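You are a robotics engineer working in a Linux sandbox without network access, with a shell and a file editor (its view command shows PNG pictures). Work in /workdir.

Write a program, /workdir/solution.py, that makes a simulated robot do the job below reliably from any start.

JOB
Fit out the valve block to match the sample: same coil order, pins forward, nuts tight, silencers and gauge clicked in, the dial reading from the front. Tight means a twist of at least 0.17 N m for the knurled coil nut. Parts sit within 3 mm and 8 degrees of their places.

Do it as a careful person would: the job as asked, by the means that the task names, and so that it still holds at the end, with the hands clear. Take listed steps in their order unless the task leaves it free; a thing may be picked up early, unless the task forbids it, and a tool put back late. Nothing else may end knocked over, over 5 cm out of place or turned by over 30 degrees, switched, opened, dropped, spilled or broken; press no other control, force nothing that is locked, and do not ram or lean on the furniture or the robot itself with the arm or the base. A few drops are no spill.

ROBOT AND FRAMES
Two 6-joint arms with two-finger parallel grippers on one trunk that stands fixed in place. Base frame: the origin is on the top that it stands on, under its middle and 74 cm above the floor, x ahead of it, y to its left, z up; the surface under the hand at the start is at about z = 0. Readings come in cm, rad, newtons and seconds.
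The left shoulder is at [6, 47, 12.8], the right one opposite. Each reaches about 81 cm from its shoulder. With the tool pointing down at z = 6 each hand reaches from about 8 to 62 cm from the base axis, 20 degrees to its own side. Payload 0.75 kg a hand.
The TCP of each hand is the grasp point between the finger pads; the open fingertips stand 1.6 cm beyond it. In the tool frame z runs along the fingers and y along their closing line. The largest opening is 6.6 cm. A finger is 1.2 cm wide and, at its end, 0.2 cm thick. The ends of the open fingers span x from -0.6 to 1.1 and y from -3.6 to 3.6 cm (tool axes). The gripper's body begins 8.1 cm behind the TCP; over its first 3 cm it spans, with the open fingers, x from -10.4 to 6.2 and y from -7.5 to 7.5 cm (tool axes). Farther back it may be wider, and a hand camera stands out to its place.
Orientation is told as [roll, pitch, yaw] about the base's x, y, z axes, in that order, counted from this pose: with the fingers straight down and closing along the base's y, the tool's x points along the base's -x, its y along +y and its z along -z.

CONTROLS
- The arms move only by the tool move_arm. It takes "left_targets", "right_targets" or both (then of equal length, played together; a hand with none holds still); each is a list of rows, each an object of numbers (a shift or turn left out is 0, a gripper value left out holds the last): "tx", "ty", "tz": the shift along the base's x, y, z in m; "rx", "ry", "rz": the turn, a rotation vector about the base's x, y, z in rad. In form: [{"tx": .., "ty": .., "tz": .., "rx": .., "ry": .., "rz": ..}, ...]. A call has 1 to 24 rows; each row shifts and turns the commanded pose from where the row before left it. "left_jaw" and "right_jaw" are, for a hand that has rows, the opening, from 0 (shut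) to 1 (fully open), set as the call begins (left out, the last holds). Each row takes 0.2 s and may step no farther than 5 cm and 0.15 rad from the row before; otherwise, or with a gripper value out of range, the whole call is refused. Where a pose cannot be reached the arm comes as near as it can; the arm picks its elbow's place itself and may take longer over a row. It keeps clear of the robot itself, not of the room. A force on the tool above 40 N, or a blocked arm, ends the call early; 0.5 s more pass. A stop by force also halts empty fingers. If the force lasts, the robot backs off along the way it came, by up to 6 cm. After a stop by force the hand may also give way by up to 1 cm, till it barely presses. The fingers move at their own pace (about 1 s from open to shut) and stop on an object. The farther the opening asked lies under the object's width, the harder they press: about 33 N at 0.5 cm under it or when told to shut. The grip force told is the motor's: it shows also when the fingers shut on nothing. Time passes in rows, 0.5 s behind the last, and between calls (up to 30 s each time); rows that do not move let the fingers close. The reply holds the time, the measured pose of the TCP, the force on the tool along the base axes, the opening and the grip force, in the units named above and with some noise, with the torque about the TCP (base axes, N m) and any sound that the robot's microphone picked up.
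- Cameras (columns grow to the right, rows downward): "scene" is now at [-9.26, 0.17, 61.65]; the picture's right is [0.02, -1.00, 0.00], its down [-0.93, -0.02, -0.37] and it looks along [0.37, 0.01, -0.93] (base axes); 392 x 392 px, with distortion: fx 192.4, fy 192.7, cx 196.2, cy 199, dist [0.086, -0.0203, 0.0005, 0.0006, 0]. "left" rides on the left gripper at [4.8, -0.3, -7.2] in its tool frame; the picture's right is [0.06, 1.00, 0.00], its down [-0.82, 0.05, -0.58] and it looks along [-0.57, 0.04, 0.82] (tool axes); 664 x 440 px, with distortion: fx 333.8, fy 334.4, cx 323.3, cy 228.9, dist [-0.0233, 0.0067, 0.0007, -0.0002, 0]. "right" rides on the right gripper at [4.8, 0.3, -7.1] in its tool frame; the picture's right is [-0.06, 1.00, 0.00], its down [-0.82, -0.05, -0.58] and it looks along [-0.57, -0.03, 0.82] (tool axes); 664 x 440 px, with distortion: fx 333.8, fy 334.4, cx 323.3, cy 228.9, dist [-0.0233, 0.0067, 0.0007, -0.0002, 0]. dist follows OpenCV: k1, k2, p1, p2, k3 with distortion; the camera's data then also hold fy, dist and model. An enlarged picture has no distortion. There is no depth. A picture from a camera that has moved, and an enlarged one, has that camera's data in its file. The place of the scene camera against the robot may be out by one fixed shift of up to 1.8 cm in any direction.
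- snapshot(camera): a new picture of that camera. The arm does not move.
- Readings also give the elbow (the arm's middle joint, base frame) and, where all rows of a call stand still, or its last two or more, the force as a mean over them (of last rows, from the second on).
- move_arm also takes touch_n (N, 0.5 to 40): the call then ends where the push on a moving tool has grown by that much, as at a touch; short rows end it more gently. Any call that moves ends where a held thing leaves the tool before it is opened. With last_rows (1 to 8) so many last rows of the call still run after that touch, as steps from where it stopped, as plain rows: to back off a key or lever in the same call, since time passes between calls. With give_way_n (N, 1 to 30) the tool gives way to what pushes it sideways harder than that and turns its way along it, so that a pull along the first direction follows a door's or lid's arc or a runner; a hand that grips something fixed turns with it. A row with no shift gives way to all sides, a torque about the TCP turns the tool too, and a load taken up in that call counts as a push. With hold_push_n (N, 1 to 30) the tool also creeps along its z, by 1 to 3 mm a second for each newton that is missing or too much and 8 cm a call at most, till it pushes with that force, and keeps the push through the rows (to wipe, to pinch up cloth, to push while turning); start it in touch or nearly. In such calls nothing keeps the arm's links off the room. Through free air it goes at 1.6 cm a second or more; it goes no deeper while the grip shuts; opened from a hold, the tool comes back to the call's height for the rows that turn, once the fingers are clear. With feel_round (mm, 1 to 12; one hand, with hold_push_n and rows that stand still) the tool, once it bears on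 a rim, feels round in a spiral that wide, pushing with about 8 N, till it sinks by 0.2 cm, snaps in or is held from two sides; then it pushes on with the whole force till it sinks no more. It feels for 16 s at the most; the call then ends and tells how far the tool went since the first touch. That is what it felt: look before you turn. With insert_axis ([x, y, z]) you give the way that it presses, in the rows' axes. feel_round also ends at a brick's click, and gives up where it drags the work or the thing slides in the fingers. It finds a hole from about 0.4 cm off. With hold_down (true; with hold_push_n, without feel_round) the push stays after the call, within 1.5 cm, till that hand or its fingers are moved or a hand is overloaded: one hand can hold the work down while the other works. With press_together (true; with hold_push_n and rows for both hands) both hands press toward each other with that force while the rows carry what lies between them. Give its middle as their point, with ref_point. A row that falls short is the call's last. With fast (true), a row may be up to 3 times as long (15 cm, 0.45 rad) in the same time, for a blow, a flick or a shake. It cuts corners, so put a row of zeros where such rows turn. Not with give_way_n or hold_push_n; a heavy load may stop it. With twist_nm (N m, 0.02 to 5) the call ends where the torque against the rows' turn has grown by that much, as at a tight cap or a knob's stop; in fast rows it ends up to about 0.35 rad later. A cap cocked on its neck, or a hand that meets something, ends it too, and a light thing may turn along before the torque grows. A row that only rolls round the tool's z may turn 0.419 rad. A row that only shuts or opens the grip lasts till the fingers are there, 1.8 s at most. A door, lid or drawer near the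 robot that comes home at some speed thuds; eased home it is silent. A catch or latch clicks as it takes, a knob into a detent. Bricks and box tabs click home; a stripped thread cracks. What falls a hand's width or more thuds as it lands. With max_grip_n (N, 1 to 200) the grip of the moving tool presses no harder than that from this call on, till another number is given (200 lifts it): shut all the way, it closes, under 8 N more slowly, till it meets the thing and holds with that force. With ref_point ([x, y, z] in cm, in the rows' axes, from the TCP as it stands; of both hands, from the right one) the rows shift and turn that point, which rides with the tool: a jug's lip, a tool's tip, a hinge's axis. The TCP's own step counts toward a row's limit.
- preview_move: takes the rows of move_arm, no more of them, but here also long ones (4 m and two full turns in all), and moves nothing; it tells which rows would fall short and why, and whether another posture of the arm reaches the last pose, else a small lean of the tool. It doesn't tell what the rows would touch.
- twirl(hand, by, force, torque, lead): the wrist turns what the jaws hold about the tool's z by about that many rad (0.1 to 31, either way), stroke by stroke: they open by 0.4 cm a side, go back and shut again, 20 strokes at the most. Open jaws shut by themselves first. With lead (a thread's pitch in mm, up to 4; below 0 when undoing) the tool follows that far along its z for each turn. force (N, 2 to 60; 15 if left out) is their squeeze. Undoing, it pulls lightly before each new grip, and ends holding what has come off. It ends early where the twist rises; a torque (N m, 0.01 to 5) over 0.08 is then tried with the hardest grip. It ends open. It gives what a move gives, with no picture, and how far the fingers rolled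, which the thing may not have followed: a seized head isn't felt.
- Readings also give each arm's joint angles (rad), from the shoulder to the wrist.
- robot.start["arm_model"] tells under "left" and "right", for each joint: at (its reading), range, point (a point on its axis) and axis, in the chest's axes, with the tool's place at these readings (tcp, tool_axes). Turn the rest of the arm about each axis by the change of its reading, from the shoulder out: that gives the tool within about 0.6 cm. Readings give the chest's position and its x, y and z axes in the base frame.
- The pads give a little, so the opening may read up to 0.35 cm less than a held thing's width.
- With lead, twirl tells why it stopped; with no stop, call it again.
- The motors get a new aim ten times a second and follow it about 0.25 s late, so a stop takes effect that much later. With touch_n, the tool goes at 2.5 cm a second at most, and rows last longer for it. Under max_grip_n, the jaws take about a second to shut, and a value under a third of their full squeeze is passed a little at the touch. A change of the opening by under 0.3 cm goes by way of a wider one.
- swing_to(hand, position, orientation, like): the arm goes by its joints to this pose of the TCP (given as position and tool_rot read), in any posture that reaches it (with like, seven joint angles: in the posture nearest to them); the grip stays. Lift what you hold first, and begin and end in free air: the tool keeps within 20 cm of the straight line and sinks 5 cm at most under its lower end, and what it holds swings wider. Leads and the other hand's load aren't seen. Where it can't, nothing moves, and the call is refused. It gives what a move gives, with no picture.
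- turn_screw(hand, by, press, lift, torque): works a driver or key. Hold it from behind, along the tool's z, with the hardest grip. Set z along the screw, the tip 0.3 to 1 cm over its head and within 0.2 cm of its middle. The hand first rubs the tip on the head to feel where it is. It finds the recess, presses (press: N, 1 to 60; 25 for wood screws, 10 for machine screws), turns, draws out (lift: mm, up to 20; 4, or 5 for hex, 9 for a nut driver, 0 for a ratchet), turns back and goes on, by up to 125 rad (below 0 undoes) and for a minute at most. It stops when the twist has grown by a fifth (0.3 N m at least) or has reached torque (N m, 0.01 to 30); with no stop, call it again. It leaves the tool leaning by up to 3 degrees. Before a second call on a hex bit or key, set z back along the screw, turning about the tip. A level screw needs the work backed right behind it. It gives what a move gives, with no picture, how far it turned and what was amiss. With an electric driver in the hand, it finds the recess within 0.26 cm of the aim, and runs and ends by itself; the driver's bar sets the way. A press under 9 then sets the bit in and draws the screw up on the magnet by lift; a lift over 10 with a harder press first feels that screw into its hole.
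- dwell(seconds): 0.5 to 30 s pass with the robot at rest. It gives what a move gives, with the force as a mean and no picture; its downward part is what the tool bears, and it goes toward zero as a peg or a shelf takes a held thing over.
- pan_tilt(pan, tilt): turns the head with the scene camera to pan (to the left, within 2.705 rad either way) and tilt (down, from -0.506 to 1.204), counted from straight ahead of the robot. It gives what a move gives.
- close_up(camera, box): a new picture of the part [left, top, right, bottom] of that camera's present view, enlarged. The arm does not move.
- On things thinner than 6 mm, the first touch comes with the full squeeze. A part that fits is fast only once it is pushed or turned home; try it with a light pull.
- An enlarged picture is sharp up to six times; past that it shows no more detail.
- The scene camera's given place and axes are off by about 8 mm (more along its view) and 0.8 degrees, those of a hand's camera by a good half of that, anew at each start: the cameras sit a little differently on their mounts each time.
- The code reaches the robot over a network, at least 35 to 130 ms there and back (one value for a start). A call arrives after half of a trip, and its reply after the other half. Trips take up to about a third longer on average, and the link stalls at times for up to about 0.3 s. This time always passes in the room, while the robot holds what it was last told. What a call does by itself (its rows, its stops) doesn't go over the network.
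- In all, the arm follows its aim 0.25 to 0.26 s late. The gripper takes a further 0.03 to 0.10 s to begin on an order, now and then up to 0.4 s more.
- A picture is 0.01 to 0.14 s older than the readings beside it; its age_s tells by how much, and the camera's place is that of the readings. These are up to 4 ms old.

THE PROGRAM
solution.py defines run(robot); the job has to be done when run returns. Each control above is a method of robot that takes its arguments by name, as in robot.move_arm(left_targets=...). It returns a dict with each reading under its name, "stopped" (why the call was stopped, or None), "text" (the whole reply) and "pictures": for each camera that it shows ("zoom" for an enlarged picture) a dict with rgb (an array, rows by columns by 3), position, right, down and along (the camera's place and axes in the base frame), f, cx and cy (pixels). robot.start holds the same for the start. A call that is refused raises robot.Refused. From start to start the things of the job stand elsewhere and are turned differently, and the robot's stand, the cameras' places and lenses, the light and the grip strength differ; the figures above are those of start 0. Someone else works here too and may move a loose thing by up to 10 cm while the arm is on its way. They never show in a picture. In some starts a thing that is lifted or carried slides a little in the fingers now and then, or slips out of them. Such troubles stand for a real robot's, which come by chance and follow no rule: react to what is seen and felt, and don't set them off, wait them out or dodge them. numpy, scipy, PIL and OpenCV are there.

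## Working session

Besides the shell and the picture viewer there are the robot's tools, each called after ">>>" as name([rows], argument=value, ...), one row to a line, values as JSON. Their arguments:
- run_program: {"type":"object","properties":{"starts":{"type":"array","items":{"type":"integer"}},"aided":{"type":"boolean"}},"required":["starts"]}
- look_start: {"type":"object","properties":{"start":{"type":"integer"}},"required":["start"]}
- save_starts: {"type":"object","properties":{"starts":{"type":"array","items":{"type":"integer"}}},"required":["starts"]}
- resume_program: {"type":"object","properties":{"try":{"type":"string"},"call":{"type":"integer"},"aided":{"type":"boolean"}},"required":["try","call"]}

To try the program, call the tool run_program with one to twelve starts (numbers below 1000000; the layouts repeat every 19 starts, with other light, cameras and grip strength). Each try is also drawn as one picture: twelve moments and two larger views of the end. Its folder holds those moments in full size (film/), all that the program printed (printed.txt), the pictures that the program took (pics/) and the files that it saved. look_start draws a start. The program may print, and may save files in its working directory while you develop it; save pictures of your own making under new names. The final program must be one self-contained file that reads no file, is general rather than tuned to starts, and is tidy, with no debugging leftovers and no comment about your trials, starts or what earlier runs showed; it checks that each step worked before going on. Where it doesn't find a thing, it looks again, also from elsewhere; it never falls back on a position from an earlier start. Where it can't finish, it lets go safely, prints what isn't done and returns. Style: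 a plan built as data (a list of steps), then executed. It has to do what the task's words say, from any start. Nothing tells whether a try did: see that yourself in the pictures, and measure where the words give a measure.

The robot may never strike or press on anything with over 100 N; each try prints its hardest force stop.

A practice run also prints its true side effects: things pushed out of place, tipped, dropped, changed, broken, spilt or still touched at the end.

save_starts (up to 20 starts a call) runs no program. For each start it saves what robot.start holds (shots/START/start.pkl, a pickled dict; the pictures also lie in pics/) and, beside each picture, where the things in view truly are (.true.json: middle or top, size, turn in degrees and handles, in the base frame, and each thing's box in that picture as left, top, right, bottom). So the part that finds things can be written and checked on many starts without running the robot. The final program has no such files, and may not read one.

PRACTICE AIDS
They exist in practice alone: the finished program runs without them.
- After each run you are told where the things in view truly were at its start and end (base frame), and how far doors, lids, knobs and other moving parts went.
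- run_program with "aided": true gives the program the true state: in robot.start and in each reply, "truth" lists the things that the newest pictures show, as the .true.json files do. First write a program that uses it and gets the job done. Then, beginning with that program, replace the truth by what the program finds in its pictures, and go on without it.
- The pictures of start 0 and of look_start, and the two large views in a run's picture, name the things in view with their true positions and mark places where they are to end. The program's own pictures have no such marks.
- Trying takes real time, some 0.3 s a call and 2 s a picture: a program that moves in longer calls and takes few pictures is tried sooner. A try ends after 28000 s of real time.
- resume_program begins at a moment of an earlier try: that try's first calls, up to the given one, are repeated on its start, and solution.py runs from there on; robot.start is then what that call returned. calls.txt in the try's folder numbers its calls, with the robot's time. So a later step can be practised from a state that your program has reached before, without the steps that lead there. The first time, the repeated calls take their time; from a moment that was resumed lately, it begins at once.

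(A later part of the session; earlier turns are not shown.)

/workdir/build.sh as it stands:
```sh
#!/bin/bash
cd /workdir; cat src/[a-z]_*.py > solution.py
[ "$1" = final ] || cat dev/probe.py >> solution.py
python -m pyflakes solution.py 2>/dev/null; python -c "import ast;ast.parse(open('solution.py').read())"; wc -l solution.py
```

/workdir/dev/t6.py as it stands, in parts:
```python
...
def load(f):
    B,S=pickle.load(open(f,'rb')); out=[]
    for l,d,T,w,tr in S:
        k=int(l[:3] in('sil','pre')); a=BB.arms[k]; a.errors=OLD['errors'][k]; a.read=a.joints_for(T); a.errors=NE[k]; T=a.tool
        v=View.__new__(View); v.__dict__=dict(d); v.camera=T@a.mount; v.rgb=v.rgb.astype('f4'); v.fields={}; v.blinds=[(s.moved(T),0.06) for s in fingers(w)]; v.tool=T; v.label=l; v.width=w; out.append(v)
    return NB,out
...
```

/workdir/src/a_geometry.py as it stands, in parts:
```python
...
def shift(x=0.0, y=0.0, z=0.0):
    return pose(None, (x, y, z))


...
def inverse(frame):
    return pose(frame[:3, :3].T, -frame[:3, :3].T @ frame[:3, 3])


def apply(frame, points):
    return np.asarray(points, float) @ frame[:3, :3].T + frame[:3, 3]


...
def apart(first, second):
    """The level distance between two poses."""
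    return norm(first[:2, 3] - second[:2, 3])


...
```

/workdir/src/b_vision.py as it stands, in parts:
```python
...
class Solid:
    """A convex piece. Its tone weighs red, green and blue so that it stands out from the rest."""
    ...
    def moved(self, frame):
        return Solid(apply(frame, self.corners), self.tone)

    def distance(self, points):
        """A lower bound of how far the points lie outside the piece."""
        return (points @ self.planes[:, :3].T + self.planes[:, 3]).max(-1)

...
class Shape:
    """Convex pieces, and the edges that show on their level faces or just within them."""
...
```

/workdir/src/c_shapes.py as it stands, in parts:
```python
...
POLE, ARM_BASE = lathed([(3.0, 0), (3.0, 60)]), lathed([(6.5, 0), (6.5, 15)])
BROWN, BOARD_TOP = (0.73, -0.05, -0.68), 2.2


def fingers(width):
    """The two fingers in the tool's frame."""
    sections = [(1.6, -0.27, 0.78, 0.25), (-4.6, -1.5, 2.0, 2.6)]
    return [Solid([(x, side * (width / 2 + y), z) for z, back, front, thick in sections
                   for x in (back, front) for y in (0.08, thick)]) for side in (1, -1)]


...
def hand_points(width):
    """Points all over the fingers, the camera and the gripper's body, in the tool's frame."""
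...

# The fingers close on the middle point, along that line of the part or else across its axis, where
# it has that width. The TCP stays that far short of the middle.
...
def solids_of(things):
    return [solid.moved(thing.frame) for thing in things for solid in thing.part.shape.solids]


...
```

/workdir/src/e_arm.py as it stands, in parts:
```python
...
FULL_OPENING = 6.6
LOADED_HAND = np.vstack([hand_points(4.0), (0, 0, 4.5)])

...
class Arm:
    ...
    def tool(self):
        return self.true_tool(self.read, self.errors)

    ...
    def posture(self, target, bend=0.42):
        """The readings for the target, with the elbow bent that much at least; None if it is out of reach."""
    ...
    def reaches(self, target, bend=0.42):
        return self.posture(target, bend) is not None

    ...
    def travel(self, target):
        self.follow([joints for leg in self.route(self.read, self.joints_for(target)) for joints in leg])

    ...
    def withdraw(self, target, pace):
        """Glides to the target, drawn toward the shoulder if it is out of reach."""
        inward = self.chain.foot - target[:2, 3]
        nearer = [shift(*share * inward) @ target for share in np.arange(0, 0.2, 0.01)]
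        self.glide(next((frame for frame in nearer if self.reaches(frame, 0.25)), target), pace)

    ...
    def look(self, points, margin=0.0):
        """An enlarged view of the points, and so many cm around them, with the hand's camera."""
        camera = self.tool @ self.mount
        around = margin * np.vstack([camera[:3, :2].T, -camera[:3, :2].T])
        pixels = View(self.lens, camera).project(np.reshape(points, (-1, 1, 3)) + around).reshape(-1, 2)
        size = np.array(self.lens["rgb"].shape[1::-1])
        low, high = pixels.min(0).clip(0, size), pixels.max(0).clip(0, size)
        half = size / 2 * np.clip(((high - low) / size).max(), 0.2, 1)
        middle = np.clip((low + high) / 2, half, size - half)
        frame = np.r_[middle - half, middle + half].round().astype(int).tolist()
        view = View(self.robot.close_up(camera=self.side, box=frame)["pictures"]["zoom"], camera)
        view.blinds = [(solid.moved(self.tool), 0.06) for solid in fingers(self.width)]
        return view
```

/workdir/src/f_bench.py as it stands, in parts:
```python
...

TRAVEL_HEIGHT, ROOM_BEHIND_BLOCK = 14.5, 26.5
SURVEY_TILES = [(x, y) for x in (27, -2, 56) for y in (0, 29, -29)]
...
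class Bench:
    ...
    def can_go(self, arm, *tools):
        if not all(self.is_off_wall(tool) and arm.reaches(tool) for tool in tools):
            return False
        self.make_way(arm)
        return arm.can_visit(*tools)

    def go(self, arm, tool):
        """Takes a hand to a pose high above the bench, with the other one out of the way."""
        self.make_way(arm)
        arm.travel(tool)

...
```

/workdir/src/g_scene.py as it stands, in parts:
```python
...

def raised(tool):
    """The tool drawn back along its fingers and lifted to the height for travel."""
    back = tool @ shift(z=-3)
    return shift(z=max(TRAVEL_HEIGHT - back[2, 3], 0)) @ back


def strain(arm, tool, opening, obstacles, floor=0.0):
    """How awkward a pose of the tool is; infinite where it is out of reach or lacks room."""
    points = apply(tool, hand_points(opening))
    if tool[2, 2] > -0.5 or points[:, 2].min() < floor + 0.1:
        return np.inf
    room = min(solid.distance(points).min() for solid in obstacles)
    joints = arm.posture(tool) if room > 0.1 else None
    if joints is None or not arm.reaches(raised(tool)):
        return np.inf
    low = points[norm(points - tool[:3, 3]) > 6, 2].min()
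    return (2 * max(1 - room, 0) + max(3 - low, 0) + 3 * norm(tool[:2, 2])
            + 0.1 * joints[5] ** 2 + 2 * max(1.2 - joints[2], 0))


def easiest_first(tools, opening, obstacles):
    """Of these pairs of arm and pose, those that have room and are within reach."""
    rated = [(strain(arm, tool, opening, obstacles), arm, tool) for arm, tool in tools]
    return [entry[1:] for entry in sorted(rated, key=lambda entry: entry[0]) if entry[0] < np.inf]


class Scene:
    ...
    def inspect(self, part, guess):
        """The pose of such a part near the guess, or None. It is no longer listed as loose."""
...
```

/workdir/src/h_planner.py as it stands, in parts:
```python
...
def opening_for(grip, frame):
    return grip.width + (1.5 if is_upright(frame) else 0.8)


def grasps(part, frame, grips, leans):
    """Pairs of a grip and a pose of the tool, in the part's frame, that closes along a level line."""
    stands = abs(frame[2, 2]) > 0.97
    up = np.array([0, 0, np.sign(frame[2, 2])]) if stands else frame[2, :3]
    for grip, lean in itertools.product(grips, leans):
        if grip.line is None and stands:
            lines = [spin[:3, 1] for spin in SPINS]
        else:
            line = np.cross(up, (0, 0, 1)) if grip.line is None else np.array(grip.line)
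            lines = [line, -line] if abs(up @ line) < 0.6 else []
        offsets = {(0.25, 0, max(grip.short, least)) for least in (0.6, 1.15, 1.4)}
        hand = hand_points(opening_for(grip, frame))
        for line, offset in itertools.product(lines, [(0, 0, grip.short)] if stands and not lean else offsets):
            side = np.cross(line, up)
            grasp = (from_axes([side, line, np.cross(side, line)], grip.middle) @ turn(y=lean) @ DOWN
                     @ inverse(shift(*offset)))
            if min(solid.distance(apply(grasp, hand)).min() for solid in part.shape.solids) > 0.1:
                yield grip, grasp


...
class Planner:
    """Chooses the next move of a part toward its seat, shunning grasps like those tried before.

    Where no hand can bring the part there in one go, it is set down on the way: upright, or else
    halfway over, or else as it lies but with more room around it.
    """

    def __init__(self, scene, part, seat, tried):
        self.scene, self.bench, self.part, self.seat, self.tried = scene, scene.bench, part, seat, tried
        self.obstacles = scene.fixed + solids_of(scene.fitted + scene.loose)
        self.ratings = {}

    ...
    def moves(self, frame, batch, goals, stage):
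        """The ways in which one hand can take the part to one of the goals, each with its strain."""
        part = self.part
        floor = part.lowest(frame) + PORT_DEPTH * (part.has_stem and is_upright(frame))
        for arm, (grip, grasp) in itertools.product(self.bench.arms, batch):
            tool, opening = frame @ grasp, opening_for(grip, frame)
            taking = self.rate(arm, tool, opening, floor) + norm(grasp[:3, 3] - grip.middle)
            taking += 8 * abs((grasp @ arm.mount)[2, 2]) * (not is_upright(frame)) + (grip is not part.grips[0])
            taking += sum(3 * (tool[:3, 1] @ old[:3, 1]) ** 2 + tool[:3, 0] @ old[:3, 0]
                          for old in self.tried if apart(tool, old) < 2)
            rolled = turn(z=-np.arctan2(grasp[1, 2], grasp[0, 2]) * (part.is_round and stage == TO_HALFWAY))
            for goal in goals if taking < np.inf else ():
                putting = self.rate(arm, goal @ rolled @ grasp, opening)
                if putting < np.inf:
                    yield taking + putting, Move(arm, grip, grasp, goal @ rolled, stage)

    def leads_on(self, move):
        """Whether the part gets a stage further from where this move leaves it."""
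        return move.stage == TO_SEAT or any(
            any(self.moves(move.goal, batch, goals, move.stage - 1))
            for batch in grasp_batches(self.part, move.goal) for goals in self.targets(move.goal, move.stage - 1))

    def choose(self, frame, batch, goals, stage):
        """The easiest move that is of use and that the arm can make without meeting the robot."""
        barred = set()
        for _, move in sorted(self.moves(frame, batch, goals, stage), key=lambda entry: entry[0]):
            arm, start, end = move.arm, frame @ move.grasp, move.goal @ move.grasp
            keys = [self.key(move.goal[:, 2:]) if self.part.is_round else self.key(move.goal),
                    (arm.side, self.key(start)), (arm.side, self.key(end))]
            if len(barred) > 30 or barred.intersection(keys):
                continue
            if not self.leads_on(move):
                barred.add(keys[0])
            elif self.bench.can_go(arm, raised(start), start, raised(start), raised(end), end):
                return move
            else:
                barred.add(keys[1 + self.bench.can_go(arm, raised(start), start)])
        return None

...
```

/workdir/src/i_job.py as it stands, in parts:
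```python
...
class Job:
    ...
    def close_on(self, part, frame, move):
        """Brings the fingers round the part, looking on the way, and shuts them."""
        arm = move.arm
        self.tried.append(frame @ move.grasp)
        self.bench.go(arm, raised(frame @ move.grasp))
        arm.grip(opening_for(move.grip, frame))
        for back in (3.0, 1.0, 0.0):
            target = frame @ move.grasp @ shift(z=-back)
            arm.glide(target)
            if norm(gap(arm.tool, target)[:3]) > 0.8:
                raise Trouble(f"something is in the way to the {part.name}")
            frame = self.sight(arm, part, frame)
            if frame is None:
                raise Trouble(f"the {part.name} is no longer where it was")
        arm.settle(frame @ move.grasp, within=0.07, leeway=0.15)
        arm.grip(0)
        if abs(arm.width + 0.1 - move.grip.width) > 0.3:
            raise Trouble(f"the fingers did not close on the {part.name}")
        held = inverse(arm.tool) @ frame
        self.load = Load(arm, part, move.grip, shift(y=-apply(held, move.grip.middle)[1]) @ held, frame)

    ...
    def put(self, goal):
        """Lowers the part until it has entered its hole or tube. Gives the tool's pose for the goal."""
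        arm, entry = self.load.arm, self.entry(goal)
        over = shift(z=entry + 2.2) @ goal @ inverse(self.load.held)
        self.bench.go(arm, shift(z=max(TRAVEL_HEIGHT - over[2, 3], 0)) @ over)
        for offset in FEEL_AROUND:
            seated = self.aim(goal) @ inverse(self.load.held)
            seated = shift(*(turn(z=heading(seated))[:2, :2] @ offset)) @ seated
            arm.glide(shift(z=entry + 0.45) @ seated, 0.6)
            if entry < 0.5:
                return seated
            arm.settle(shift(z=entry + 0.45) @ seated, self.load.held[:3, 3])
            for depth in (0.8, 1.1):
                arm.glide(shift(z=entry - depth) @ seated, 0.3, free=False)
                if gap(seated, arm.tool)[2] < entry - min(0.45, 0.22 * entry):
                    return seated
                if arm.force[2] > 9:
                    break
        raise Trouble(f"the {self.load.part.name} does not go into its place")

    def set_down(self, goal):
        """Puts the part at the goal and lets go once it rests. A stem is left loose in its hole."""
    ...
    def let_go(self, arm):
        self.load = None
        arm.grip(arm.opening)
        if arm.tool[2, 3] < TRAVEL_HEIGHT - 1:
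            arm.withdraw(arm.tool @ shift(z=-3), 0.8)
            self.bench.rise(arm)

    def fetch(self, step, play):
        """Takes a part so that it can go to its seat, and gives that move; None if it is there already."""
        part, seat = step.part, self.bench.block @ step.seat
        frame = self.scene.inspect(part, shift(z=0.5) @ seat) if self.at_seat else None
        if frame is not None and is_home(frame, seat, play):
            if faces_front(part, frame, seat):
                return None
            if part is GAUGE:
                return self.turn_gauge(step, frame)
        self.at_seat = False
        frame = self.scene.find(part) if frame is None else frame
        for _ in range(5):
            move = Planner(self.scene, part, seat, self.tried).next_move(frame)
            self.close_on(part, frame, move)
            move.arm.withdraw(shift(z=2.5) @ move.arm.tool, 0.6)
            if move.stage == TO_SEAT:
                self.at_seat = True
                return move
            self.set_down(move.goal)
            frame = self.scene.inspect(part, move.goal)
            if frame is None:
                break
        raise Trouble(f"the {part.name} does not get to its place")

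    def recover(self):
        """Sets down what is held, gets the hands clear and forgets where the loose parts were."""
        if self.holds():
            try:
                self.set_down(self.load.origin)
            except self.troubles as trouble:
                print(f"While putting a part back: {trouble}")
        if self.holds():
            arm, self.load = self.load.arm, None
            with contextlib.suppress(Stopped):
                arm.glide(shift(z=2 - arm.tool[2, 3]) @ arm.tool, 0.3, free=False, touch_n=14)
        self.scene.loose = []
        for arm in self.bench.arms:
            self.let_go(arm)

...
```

View /workdir/v/a.png

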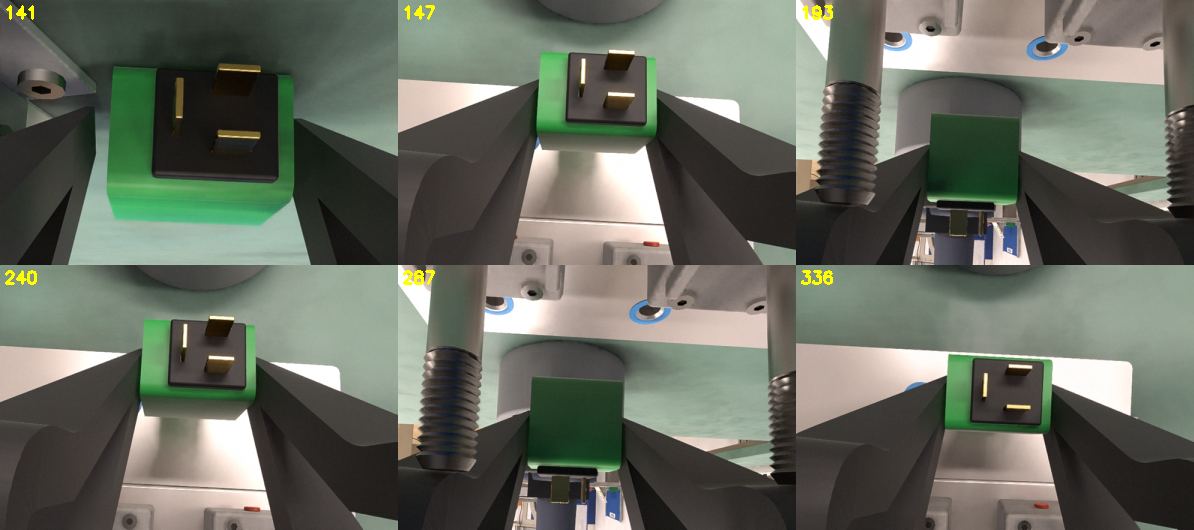

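```bash
cd /workdir; python - <<'X'
from dev.sub import *
s=open(C).read()
a=s.index('def fingers(width)'); b=s.index('# The fingers close on the middle point')
s=s[:a]+'''FINGER_TIP, FINGER_ROOT = (1.6, -0.27, 0.78, 0.25), (-8.1, -2.2, 2.7, 3.93)


class Hand:
    """The fingers at an opening, the camera and the gripper's body, in the tool's frame."""

    def __init__(self, width):
        ends = np.array([[[(x, side * (width / 2 + y), z) for x in (back, 0.25, front) for y in (0.05, thick)]
                          for z, back, front, thick in (FINGER_TIP, FINGER_ROOT)] for side in (1, -1)])
        body = list(itertools.product(np.linspace(-10.4, 6.2, 9), np.linspace(-7.5, 7.5, 7), (-8.1, -11.1)))
        camera = list(itertools.product((4.0, 5.3, 6.6), (-2.2, 0, 2.2), (-6.2, -8.0)))
        self.fingers = [Solid(np.vstack(finger)) for finger in ends]
        self.solids = self.fingers + [Solid(body), Solid(camera)]
        self.points = np.vstack([*np.linspace(*ends[0], 14), *np.linspace(*ends[1], 14), body, camera])

    def room(self, tool, shape):
        """How far the hand at that pose stays from the shape."""
        points, corners = apply(tool, self.points), apply(inverse(tool), shape.corners)
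        return min([solid.distance(points).min() for solid in shape.solids]
                   + [solid.distance(corners).min() for solid in self.solids])


hand_at = functools.lru_cache(None)(Hand)

'''+s[b:]
s=s.replace('BROWN, BOARD_TOP = (0.73, -0.05, -0.68), 2.2\n\n\nFINGER','BROWN, BOARD_TOP = (0.73, -0.05, -0.68), 2.2\nFINGER')
open(C,'w').write(s)
sub(E,'hand_points(4.0)','hand_at(4.0).points')
sub(E,'for solid in fingers(self.width)]','for solid in hand_at(self.width).fingers]')
sub(E,'[(solid.moved(self.tool), 0.06)','[(solid.moved(self.tool), 0.05)')
s=open(G).read()
a=s.index('def raised(tool)'); b=s.index('    if joints is None')
s=s[:a]+'''def backed(tool):
    return tool @ shift(z=-BACK_OFF)


def lifted(tool, height=TRAVEL_HEIGHT):
    return shift(z=max(height - tool[2, 3], 0)) @ tool


def raised(tool):
    """The tool drawn back along its fingers and lifted to the height for travel."""
    return lifted(backed(tool))


def strain(arm, tool, opening, obstacles, floor=0.0):
    """How awkward a pose of the tool is; infinite where it is out of reach or lacks room."""
    points = apply(tool, hand_at(opening).points)
    if tool[2, 2] > -0.5 or points[:, 2].min() < floor + 0.1:
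        return np.inf
    room = hand_at(opening).room(tool, obstacles)
    joints = arm.posture(tool) if room > 0.1 else None
'''+s[b:]
open(G,'w').write(s)
sub(G,'if joints is None or not arm.reaches(raised(tool)):','if joints is None or not (arm.reaches(raised(tool)) and arm.reaches(lifted(tool))):')
sub(G,'''    rated = [(strain(arm, tool, opening, obstacles), arm, tool) for arm, tool in tools]
''','''    rated = [(strain(arm, tool, opening, Shape(obstacles)), arm, tool) for arm, tool in tools]
''')
sub(F,'TRAVEL_HEIGHT, ROOM_BEHIND_BLOCK = 14.5, 26.5','TRAVEL_HEIGHT, BACK_OFF, ROOM_BEHIND_BLOCK = 14.5, 3.0, 26.5')
sub(H,'''        hand = hand_points(opening_for(grip, frame))
''','''        hand = hand_at(opening_for(grip, frame))
''')
sub(H,'if min(solid.distance(apply(grasp, hand)).min() for solid in part.shape.solids) > 0.1:','if hand.room(grasp, part.shape) > 0.1:')
sub(H,'self.obstacles = scene.fixed + solids_of(scene.fitted + scene.loose)','self.obstacles = Shape(scene.fixed + solids_of(scene.fitted + scene.loose))')
sub(H,'''            points = apply(tool, hand_points(opening))
            cramp = max((0.2 - board.distance(points).min() for board in self.scene.boards), default=0)
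            self.ratings[key] = strain(arm, tool, opening, self.obstacles, floor) + 8 * max(cramp, 0)
''','''            points = apply(tool, hand_at(opening).points)
            cramp = max((0.2 - board.distance(points).min() for board in self.scene.boards), default=0)
            repeats = sum(3 * (tool[:3, 1] @ old[:3, 1]) ** 2 + tool[:3, 0] @ old[:3, 0]
                          for old in self.tried if apart(tool, old) < 2)
            self.ratings[key] = strain(arm, tool, opening, self.obstacles, floor) + 8 * max(cramp, 0) + repeats
''')
sub(H,'''            taking += sum(3 * (tool[:3, 1] @ old[:3, 1]) ** 2 + tool[:3, 0] @ old[:3, 0]
                          for old in self.tried if apart(tool, old) < 2)
''','')
sub(H,'''            if not self.leads_on(move):
                barred.add(keys[0])
            elif self.bench.can_go(arm, raised(start), start, raised(start), raised(end), end):
                return move
            else:
                barred.add(keys[1 + self.bench.can_go(arm, raised(start), start)])
''','''            taking = [raised(start), backed(start), start, lifted(start)]
            if not self.leads_on(move):
                barred.add(keys[0])
            elif self.bench.can_go(arm, *taking, lifted(end), end, backed(end), raised(end)):
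                return move
            else:
                barred.add(keys[1 + self.bench.can_go(arm, *taking)])
''')
sub(H,'shunning grasps like those tried before','shunning poses like those tried before')
sub(J,'''        self.tried.append(frame @ move.grasp)
''','')
sub(J,'for back in (3.0, 1.0, 0.0):','for back in (BACK_OFF, 1.0, 0.0):')
sub(J,'''        over = shift(z=entry + 2.2) @ goal @ inverse(self.load.held)
        self.bench.go(arm, shift(z=max(TRAVEL_HEIGHT - over[2, 3], 0)) @ over)
''','''        self.bench.go(arm, lifted(shift(z=entry + 2.2) @ goal @ inverse(self.load.held)))
''')
sub(J,'''            arm.withdraw(arm.tool @ shift(z=-3), 0.8)
''','''            with contextlib.suppress(Stopped):
                arm.withdraw(backed(arm.tool), 0.8)
''')
sub(J,'''            self.close_on(part, frame, move)
            move.arm.withdraw''','''            self.tried += [frame @ move.grasp, move.goal @ move.grasp]
            self.close_on(part, frame, move)
            move.arm.withdraw''')
sub(J,'''            self.set_down(move.goal)
            frame = self.scene.inspect(part, move.goal)
''','''            self.set_down(move.goal)
            self.tried.pop()
            frame = self.scene.inspect(part, move.goal)
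''')
sub(G,'def lifted(tool, height=TRAVEL_HEIGHT):\n    return shift(z=max(height - tool[2, 3], 0)) @ tool','def lifted(tool):\n    return shift(z=max(TRAVEL_HEIGHT - tool[2, 3], 0)) @ tool')
X
./build.sh; cat dev/t28.py
```

```text
1768 solution.py
# planner sequences for tumbled parts, without previews
import sys,pickle,time; sys.path.insert(0,'dev')
from data import *
run=sys.argv[1]; R,b,st=bench_of(run); b.can_go=lambda arm,*tools: all(map(arm.reaches,tools))
sc=Scene(b); sc.fixed+=[TUBE.moved(b.block@t) for t in TUBES]+[s.moved(b.block) for s in [BLOCK_BODY,*BLOCK.solids]]
C=coil(np.array([200,80,40.])); rng=np.random.default_rng(1); D=np.array([1,1,1,57.3,57.3,57.3])
tilt=lambda f:np.degrees(np.arccos(np.clip(f[2,2],-1,1)))
cases=[(C,np.eye(4)),(C,ON_END),(C,turn(x=np.pi/2)),(C,UPSIDE_DOWN),(C,turn(y=2.7)),(NUT,np.eye(4)),(NUT,ON_END),(NUT,UPSIDE_DOWN),(SILENCER,ON_END),(SILENCER,turn(y=2.07)),(SILENCER,UPSIDE_DOWN),(GAUGE,np.eye(4)),(GAUGE,ON_END),(GAUGE,UPSIDE_DOWN),(GAUGE,turn(y=.955))]
for part,lie in cases:
    sc.fitted=[(C,b.block@s) for s in COIL_SEATS[:1 if part is C else 3]]
    if part.has_stem: sc.fitted+=[(NUT,b.block@s) for s in NUT_SEATS]+[(SILENCER,b.block@s) for s in PORT_SEATS[:1 if part is SILENCER else 3:2]]
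    seat=b.block@(COIL_SEATS[2] if part is C else NUT_SEATS[2] if part is NUT else PORT_SEATS[2] if part is SILENCER else PORT_SEATS[1])
    f=shift(rng.uniform(10,30),(-1 if part.has_stem else 1)*rng.uniform(17,27),0)@turn(z=rng.uniform(-3,3))@part.resting(lie); out=[]; t0=time.time(); f0=f
    for k in range(5):
        try: m=Planner(sc,part,seat,[]).next_move(f)
        except Trouble as t: out.append('FAIL'); break
        out.append('%s w%.1f s%.2f take%.0f put%.0f ->tilt%.0f @%s'%(m.arm.side[0],m.grip.width,apply(inverse(m.grasp),m.grip.middle)[2],180-tilt(f@m.grasp),180-tilt(m.goal@m.grasp),tilt(m.goal),apply(inverse(b.block)@m.goal,part.middle)[:2].round())); f=m.goal
        if m.stage==0: break
    print(part.name,'tilt %.0f'%tilt(f0),f0[:2,3].round(),'%.0fs'%(time.time()-t0),' | '.join(out),flush=True)
```

```bash
cd /workdir; sed -i 's/for y in (0.05, thick)/for y in (0.08, thick)/' src/c_shapes.py; sed -i 's/(solid.moved(self.tool), 0.05)/(solid.moved(self.tool), 0.06)/' src/e_arm.py; sed -i 's/\[(C,b.block@s)/[Thing(C,b.block@s)/; s/\[(NUT,b.block@s)/[Thing(NUT,b.block@s)/; s/\[(SILENCER,b.block@s)/[Thing(SILENCER,b.block@s)/' dev/t28.py; (timeout 550 python dev/t28.py 021_start15 > /tmp/a.txt 2>&1 & timeout 550 python dev/t28.py 021_start18 > /tmp/b.txt 2>&1; wait); cut -c1-220 /tmp/a.txt /tmp/b.txt
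```

```text
coil tilt 0 [20. 27.] 1s l w2.2 s0.45 take0 put0 ->tilt0 @[0. 3.] | r w2.2 s0.45 take0 put0 ->tilt0 @[ 7. -5.]
coil tilt 90 [27. 21.] 4s l w2.2 s1.15 take35 put55 ->tilt0 @[ 0. -3.] | r w2.2 s0.45 take0 put0 ->tilt0 @[ 7. -5.]
coil tilt 90 [26. 23.] 8s l w3.0 s1.40 take35 put55 ->tilt90 @[0. 3.] | l w2.2 s1.40 take35 put55 ->tilt0 @[ 0. -3.] | r w2.2 s0.45 take0 put0 ->tilt0 @[ 7. -5.]
coil tilt 180 [11. 25.] 17s l w2.2 s1.15 take55 put35 ->tilt90 @[-16.  28.] | l w2.2 s0.60 take35 put55 ->tilt0 @[ 0. -3.] | r w2.2 s0.45 take0 put0 ->tilt0 @[ 7. -5.]
coil tilt 155 [16. 26.] 9s r w2.2 s1.40 take55 put10 ->tilt90 @[ 0. -3.] | r w2.2 s1.40 take35 put55 ->tilt0 @[0. 3.] | r w2.2 s0.45 take0 put0 ->tilt0 @[ 7. -5.]
nut tilt 0 [19. 18.] 9s r w2.4 s1.05 take29 put29 ->tilt0 @[ 7. -5.]
nut tilt 90 [14. 19.] 5s l w2.4 s1.40 take35 put55 ->tilt0 @[ 0. -3.] | r w2.4 s1.05 take0 put0 ->tilt0 @[ 7. -5.]
nut tilt 180 [16. 22.] 24s l w2.4 s1.40 take50 put40 ->tilt90 @[-11.  25.] | l w2.4 s1.40 take35 put55 ->tilt0 @[0. 3.] | r w2.4 s1.05 take0 put0 ->tilt0 @[ 7. -5.]
silencer tilt 90 [ 26. -25.] 5s r w1.6 s1.15 take35 put55 ->tilt0 @[-0. -6.]
silencer tilt 119 [ 18. -20.] 21s r w1.6 s1.40 take17 put11 ->tilt90 @[ 0. -3.] | r w1.6 s1.40 take35 put55 ->tilt0 @[-0. -6.]
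silencer tilt 180 [ 20. -18.] 48s r w1.6 s1.40 take55 put35 ->tilt90 @[ -7. -15.] | r w1.6 s1.15 take35 put55 ->tilt0 @[-0. -6.]
gauge tilt 0 [ 26. -23.] 4s r w4.0 s0.50 take0 put0 ->tilt0 @[0. 0.]
gauge tilt 90 [  8. -22.] 6s r w4.0 s1.15 take35 put55 ->tilt0 @[0. 0.] | r w4.0 s0.50 take0 put0 ->tilt0 @[0. 0.]
gauge tilt 180 [ 11. -23.] 19s r w4.0 s1.40 take50 put40 ->tilt90 @[-16. -20.] | r w4.0 s1.15 take35 put55 ->tilt0 @[0. 0.] | r w4.0 s0.50 take0 put0 ->tilt0 @[0. 0.]
gauge tilt 55 [ 23. -22.] 8s r w4.0 s1.15 take0 put55 ->tilt0 @[0. 0.] | r w4.0 s0.50 take0 put0 ->tilt0 @[0. 0.]
coil tilt 0 [20. 27.] 1s l w2.2 s1.15 take14 put14 ->tilt0 @[ 7. -5.]
coil tilt 90 [27. 21.] 4s l w2.2 s1.15 take35 put55 ->tilt0 @[0. 3.] | r w2.2 s0.45 take0 put0 ->tilt0 @[ 7. -5.]
coil tilt 90 [26. 23.] 10s l w3.0 s0.80 take35 put55 ->tilt90 @[15. 24.] | l w2.2 s1.15 take35 put55 ->tilt0 @[0. 3.] | r w2.2 s0.45 take0 put0 ->tilt0 @[ 7. -5.]
coil tilt 180 [11. 25.] 9s l w2.2 s1.15 take55 put35 ->tilt90 @[-1. 27.] | l w2.2 s1.15 take35 put55 ->tilt0 @[0. 3.] | r w2.2 s0.45 take0 put0 ->tilt0 @[ 7. -5.]
coil tilt 155 [16. 26.] 5s r w2.2 s1.40 take55 put10 ->tilt90 @[ 0. -3.] | r w2.2 s1.15 take35 put55 ->tilt0 @[ 0. -3.] | r w2.2 s0.45 take0 put0 ->tilt0 @[ 7. -5.]
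nut tilt 0 [19. 18.] 4s l w2.4 s1.05 take14 put14 ->tilt0 @[ 7. -5.]
nut tilt 90 [14. 19.] 3s l w2.4 s1.40 take35 put55 ->tilt0 @[0. 3.] | r w2.4 s1.05 take0 put0 ->tilt0 @[ 7. -5.]
nut tilt 180 [16. 22.] 13s l w2.4 s1.40 take50 put40 ->tilt90 @[ 4. 25.] | l w2.4 s1.40 take35 put55 ->tilt0 @[0. 3.] | r w2.4 s1.05 take0 put0 ->tilt0 @[ 7. -5.]
silencer tilt 90 [ 26. -25.] 4s r w1.6 s1.15 take35 put55 ->tilt0 @[ 0. -6.]
silencer tilt 119 [ 18. -20.] 11s r w1.6 s1.40 take17 put11 ->tilt90 @[ 0. -3.] | r w1.6 s1.40 take35 put55 ->tilt0 @[ 0. -6.]
silencer tilt 180 [ 20. -18.] 33s r w1.6 s1.40 take55 put35 ->tilt90 @[  8. -15.] | r w1.6 s1.15 take35 put55 ->tilt0 @[ 0. -6.]
gauge tilt 0 [ 26. -23.] 3s r w4.0 s0.50 take0 put0 ->tilt0 @[0. 0.]
gauge tilt 90 [  8. -22.] 3s r w4.0 s0.60 take55 put35 ->tilt0 @[0. 0.] | l w4.0 s0.50 take0 put0 ->tilt0 @[0. 0.]
gauge tilt 180 [ 11. -23.] 14s r w4.0 s1.40 take50 put40 ->tilt90 @[ -1. -20.] | r w4.0 s1.40 take40 put50 ->tilt0 @[0. 0.] | r w4.0 s0.60 take14 put14 ->tilt0 @[0. 0.]
gauge tilt 55 [ 23. -22.] 3s r w4.0 s0.60 take17 put38 ->tilt0 @[0. 0.] | l w4.0 s0.50 take0 put0 ->tilt0 @[0. 0.]
```

```bash
cd /workdir; ./build.sh
```

```text
1768 solution.py
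```

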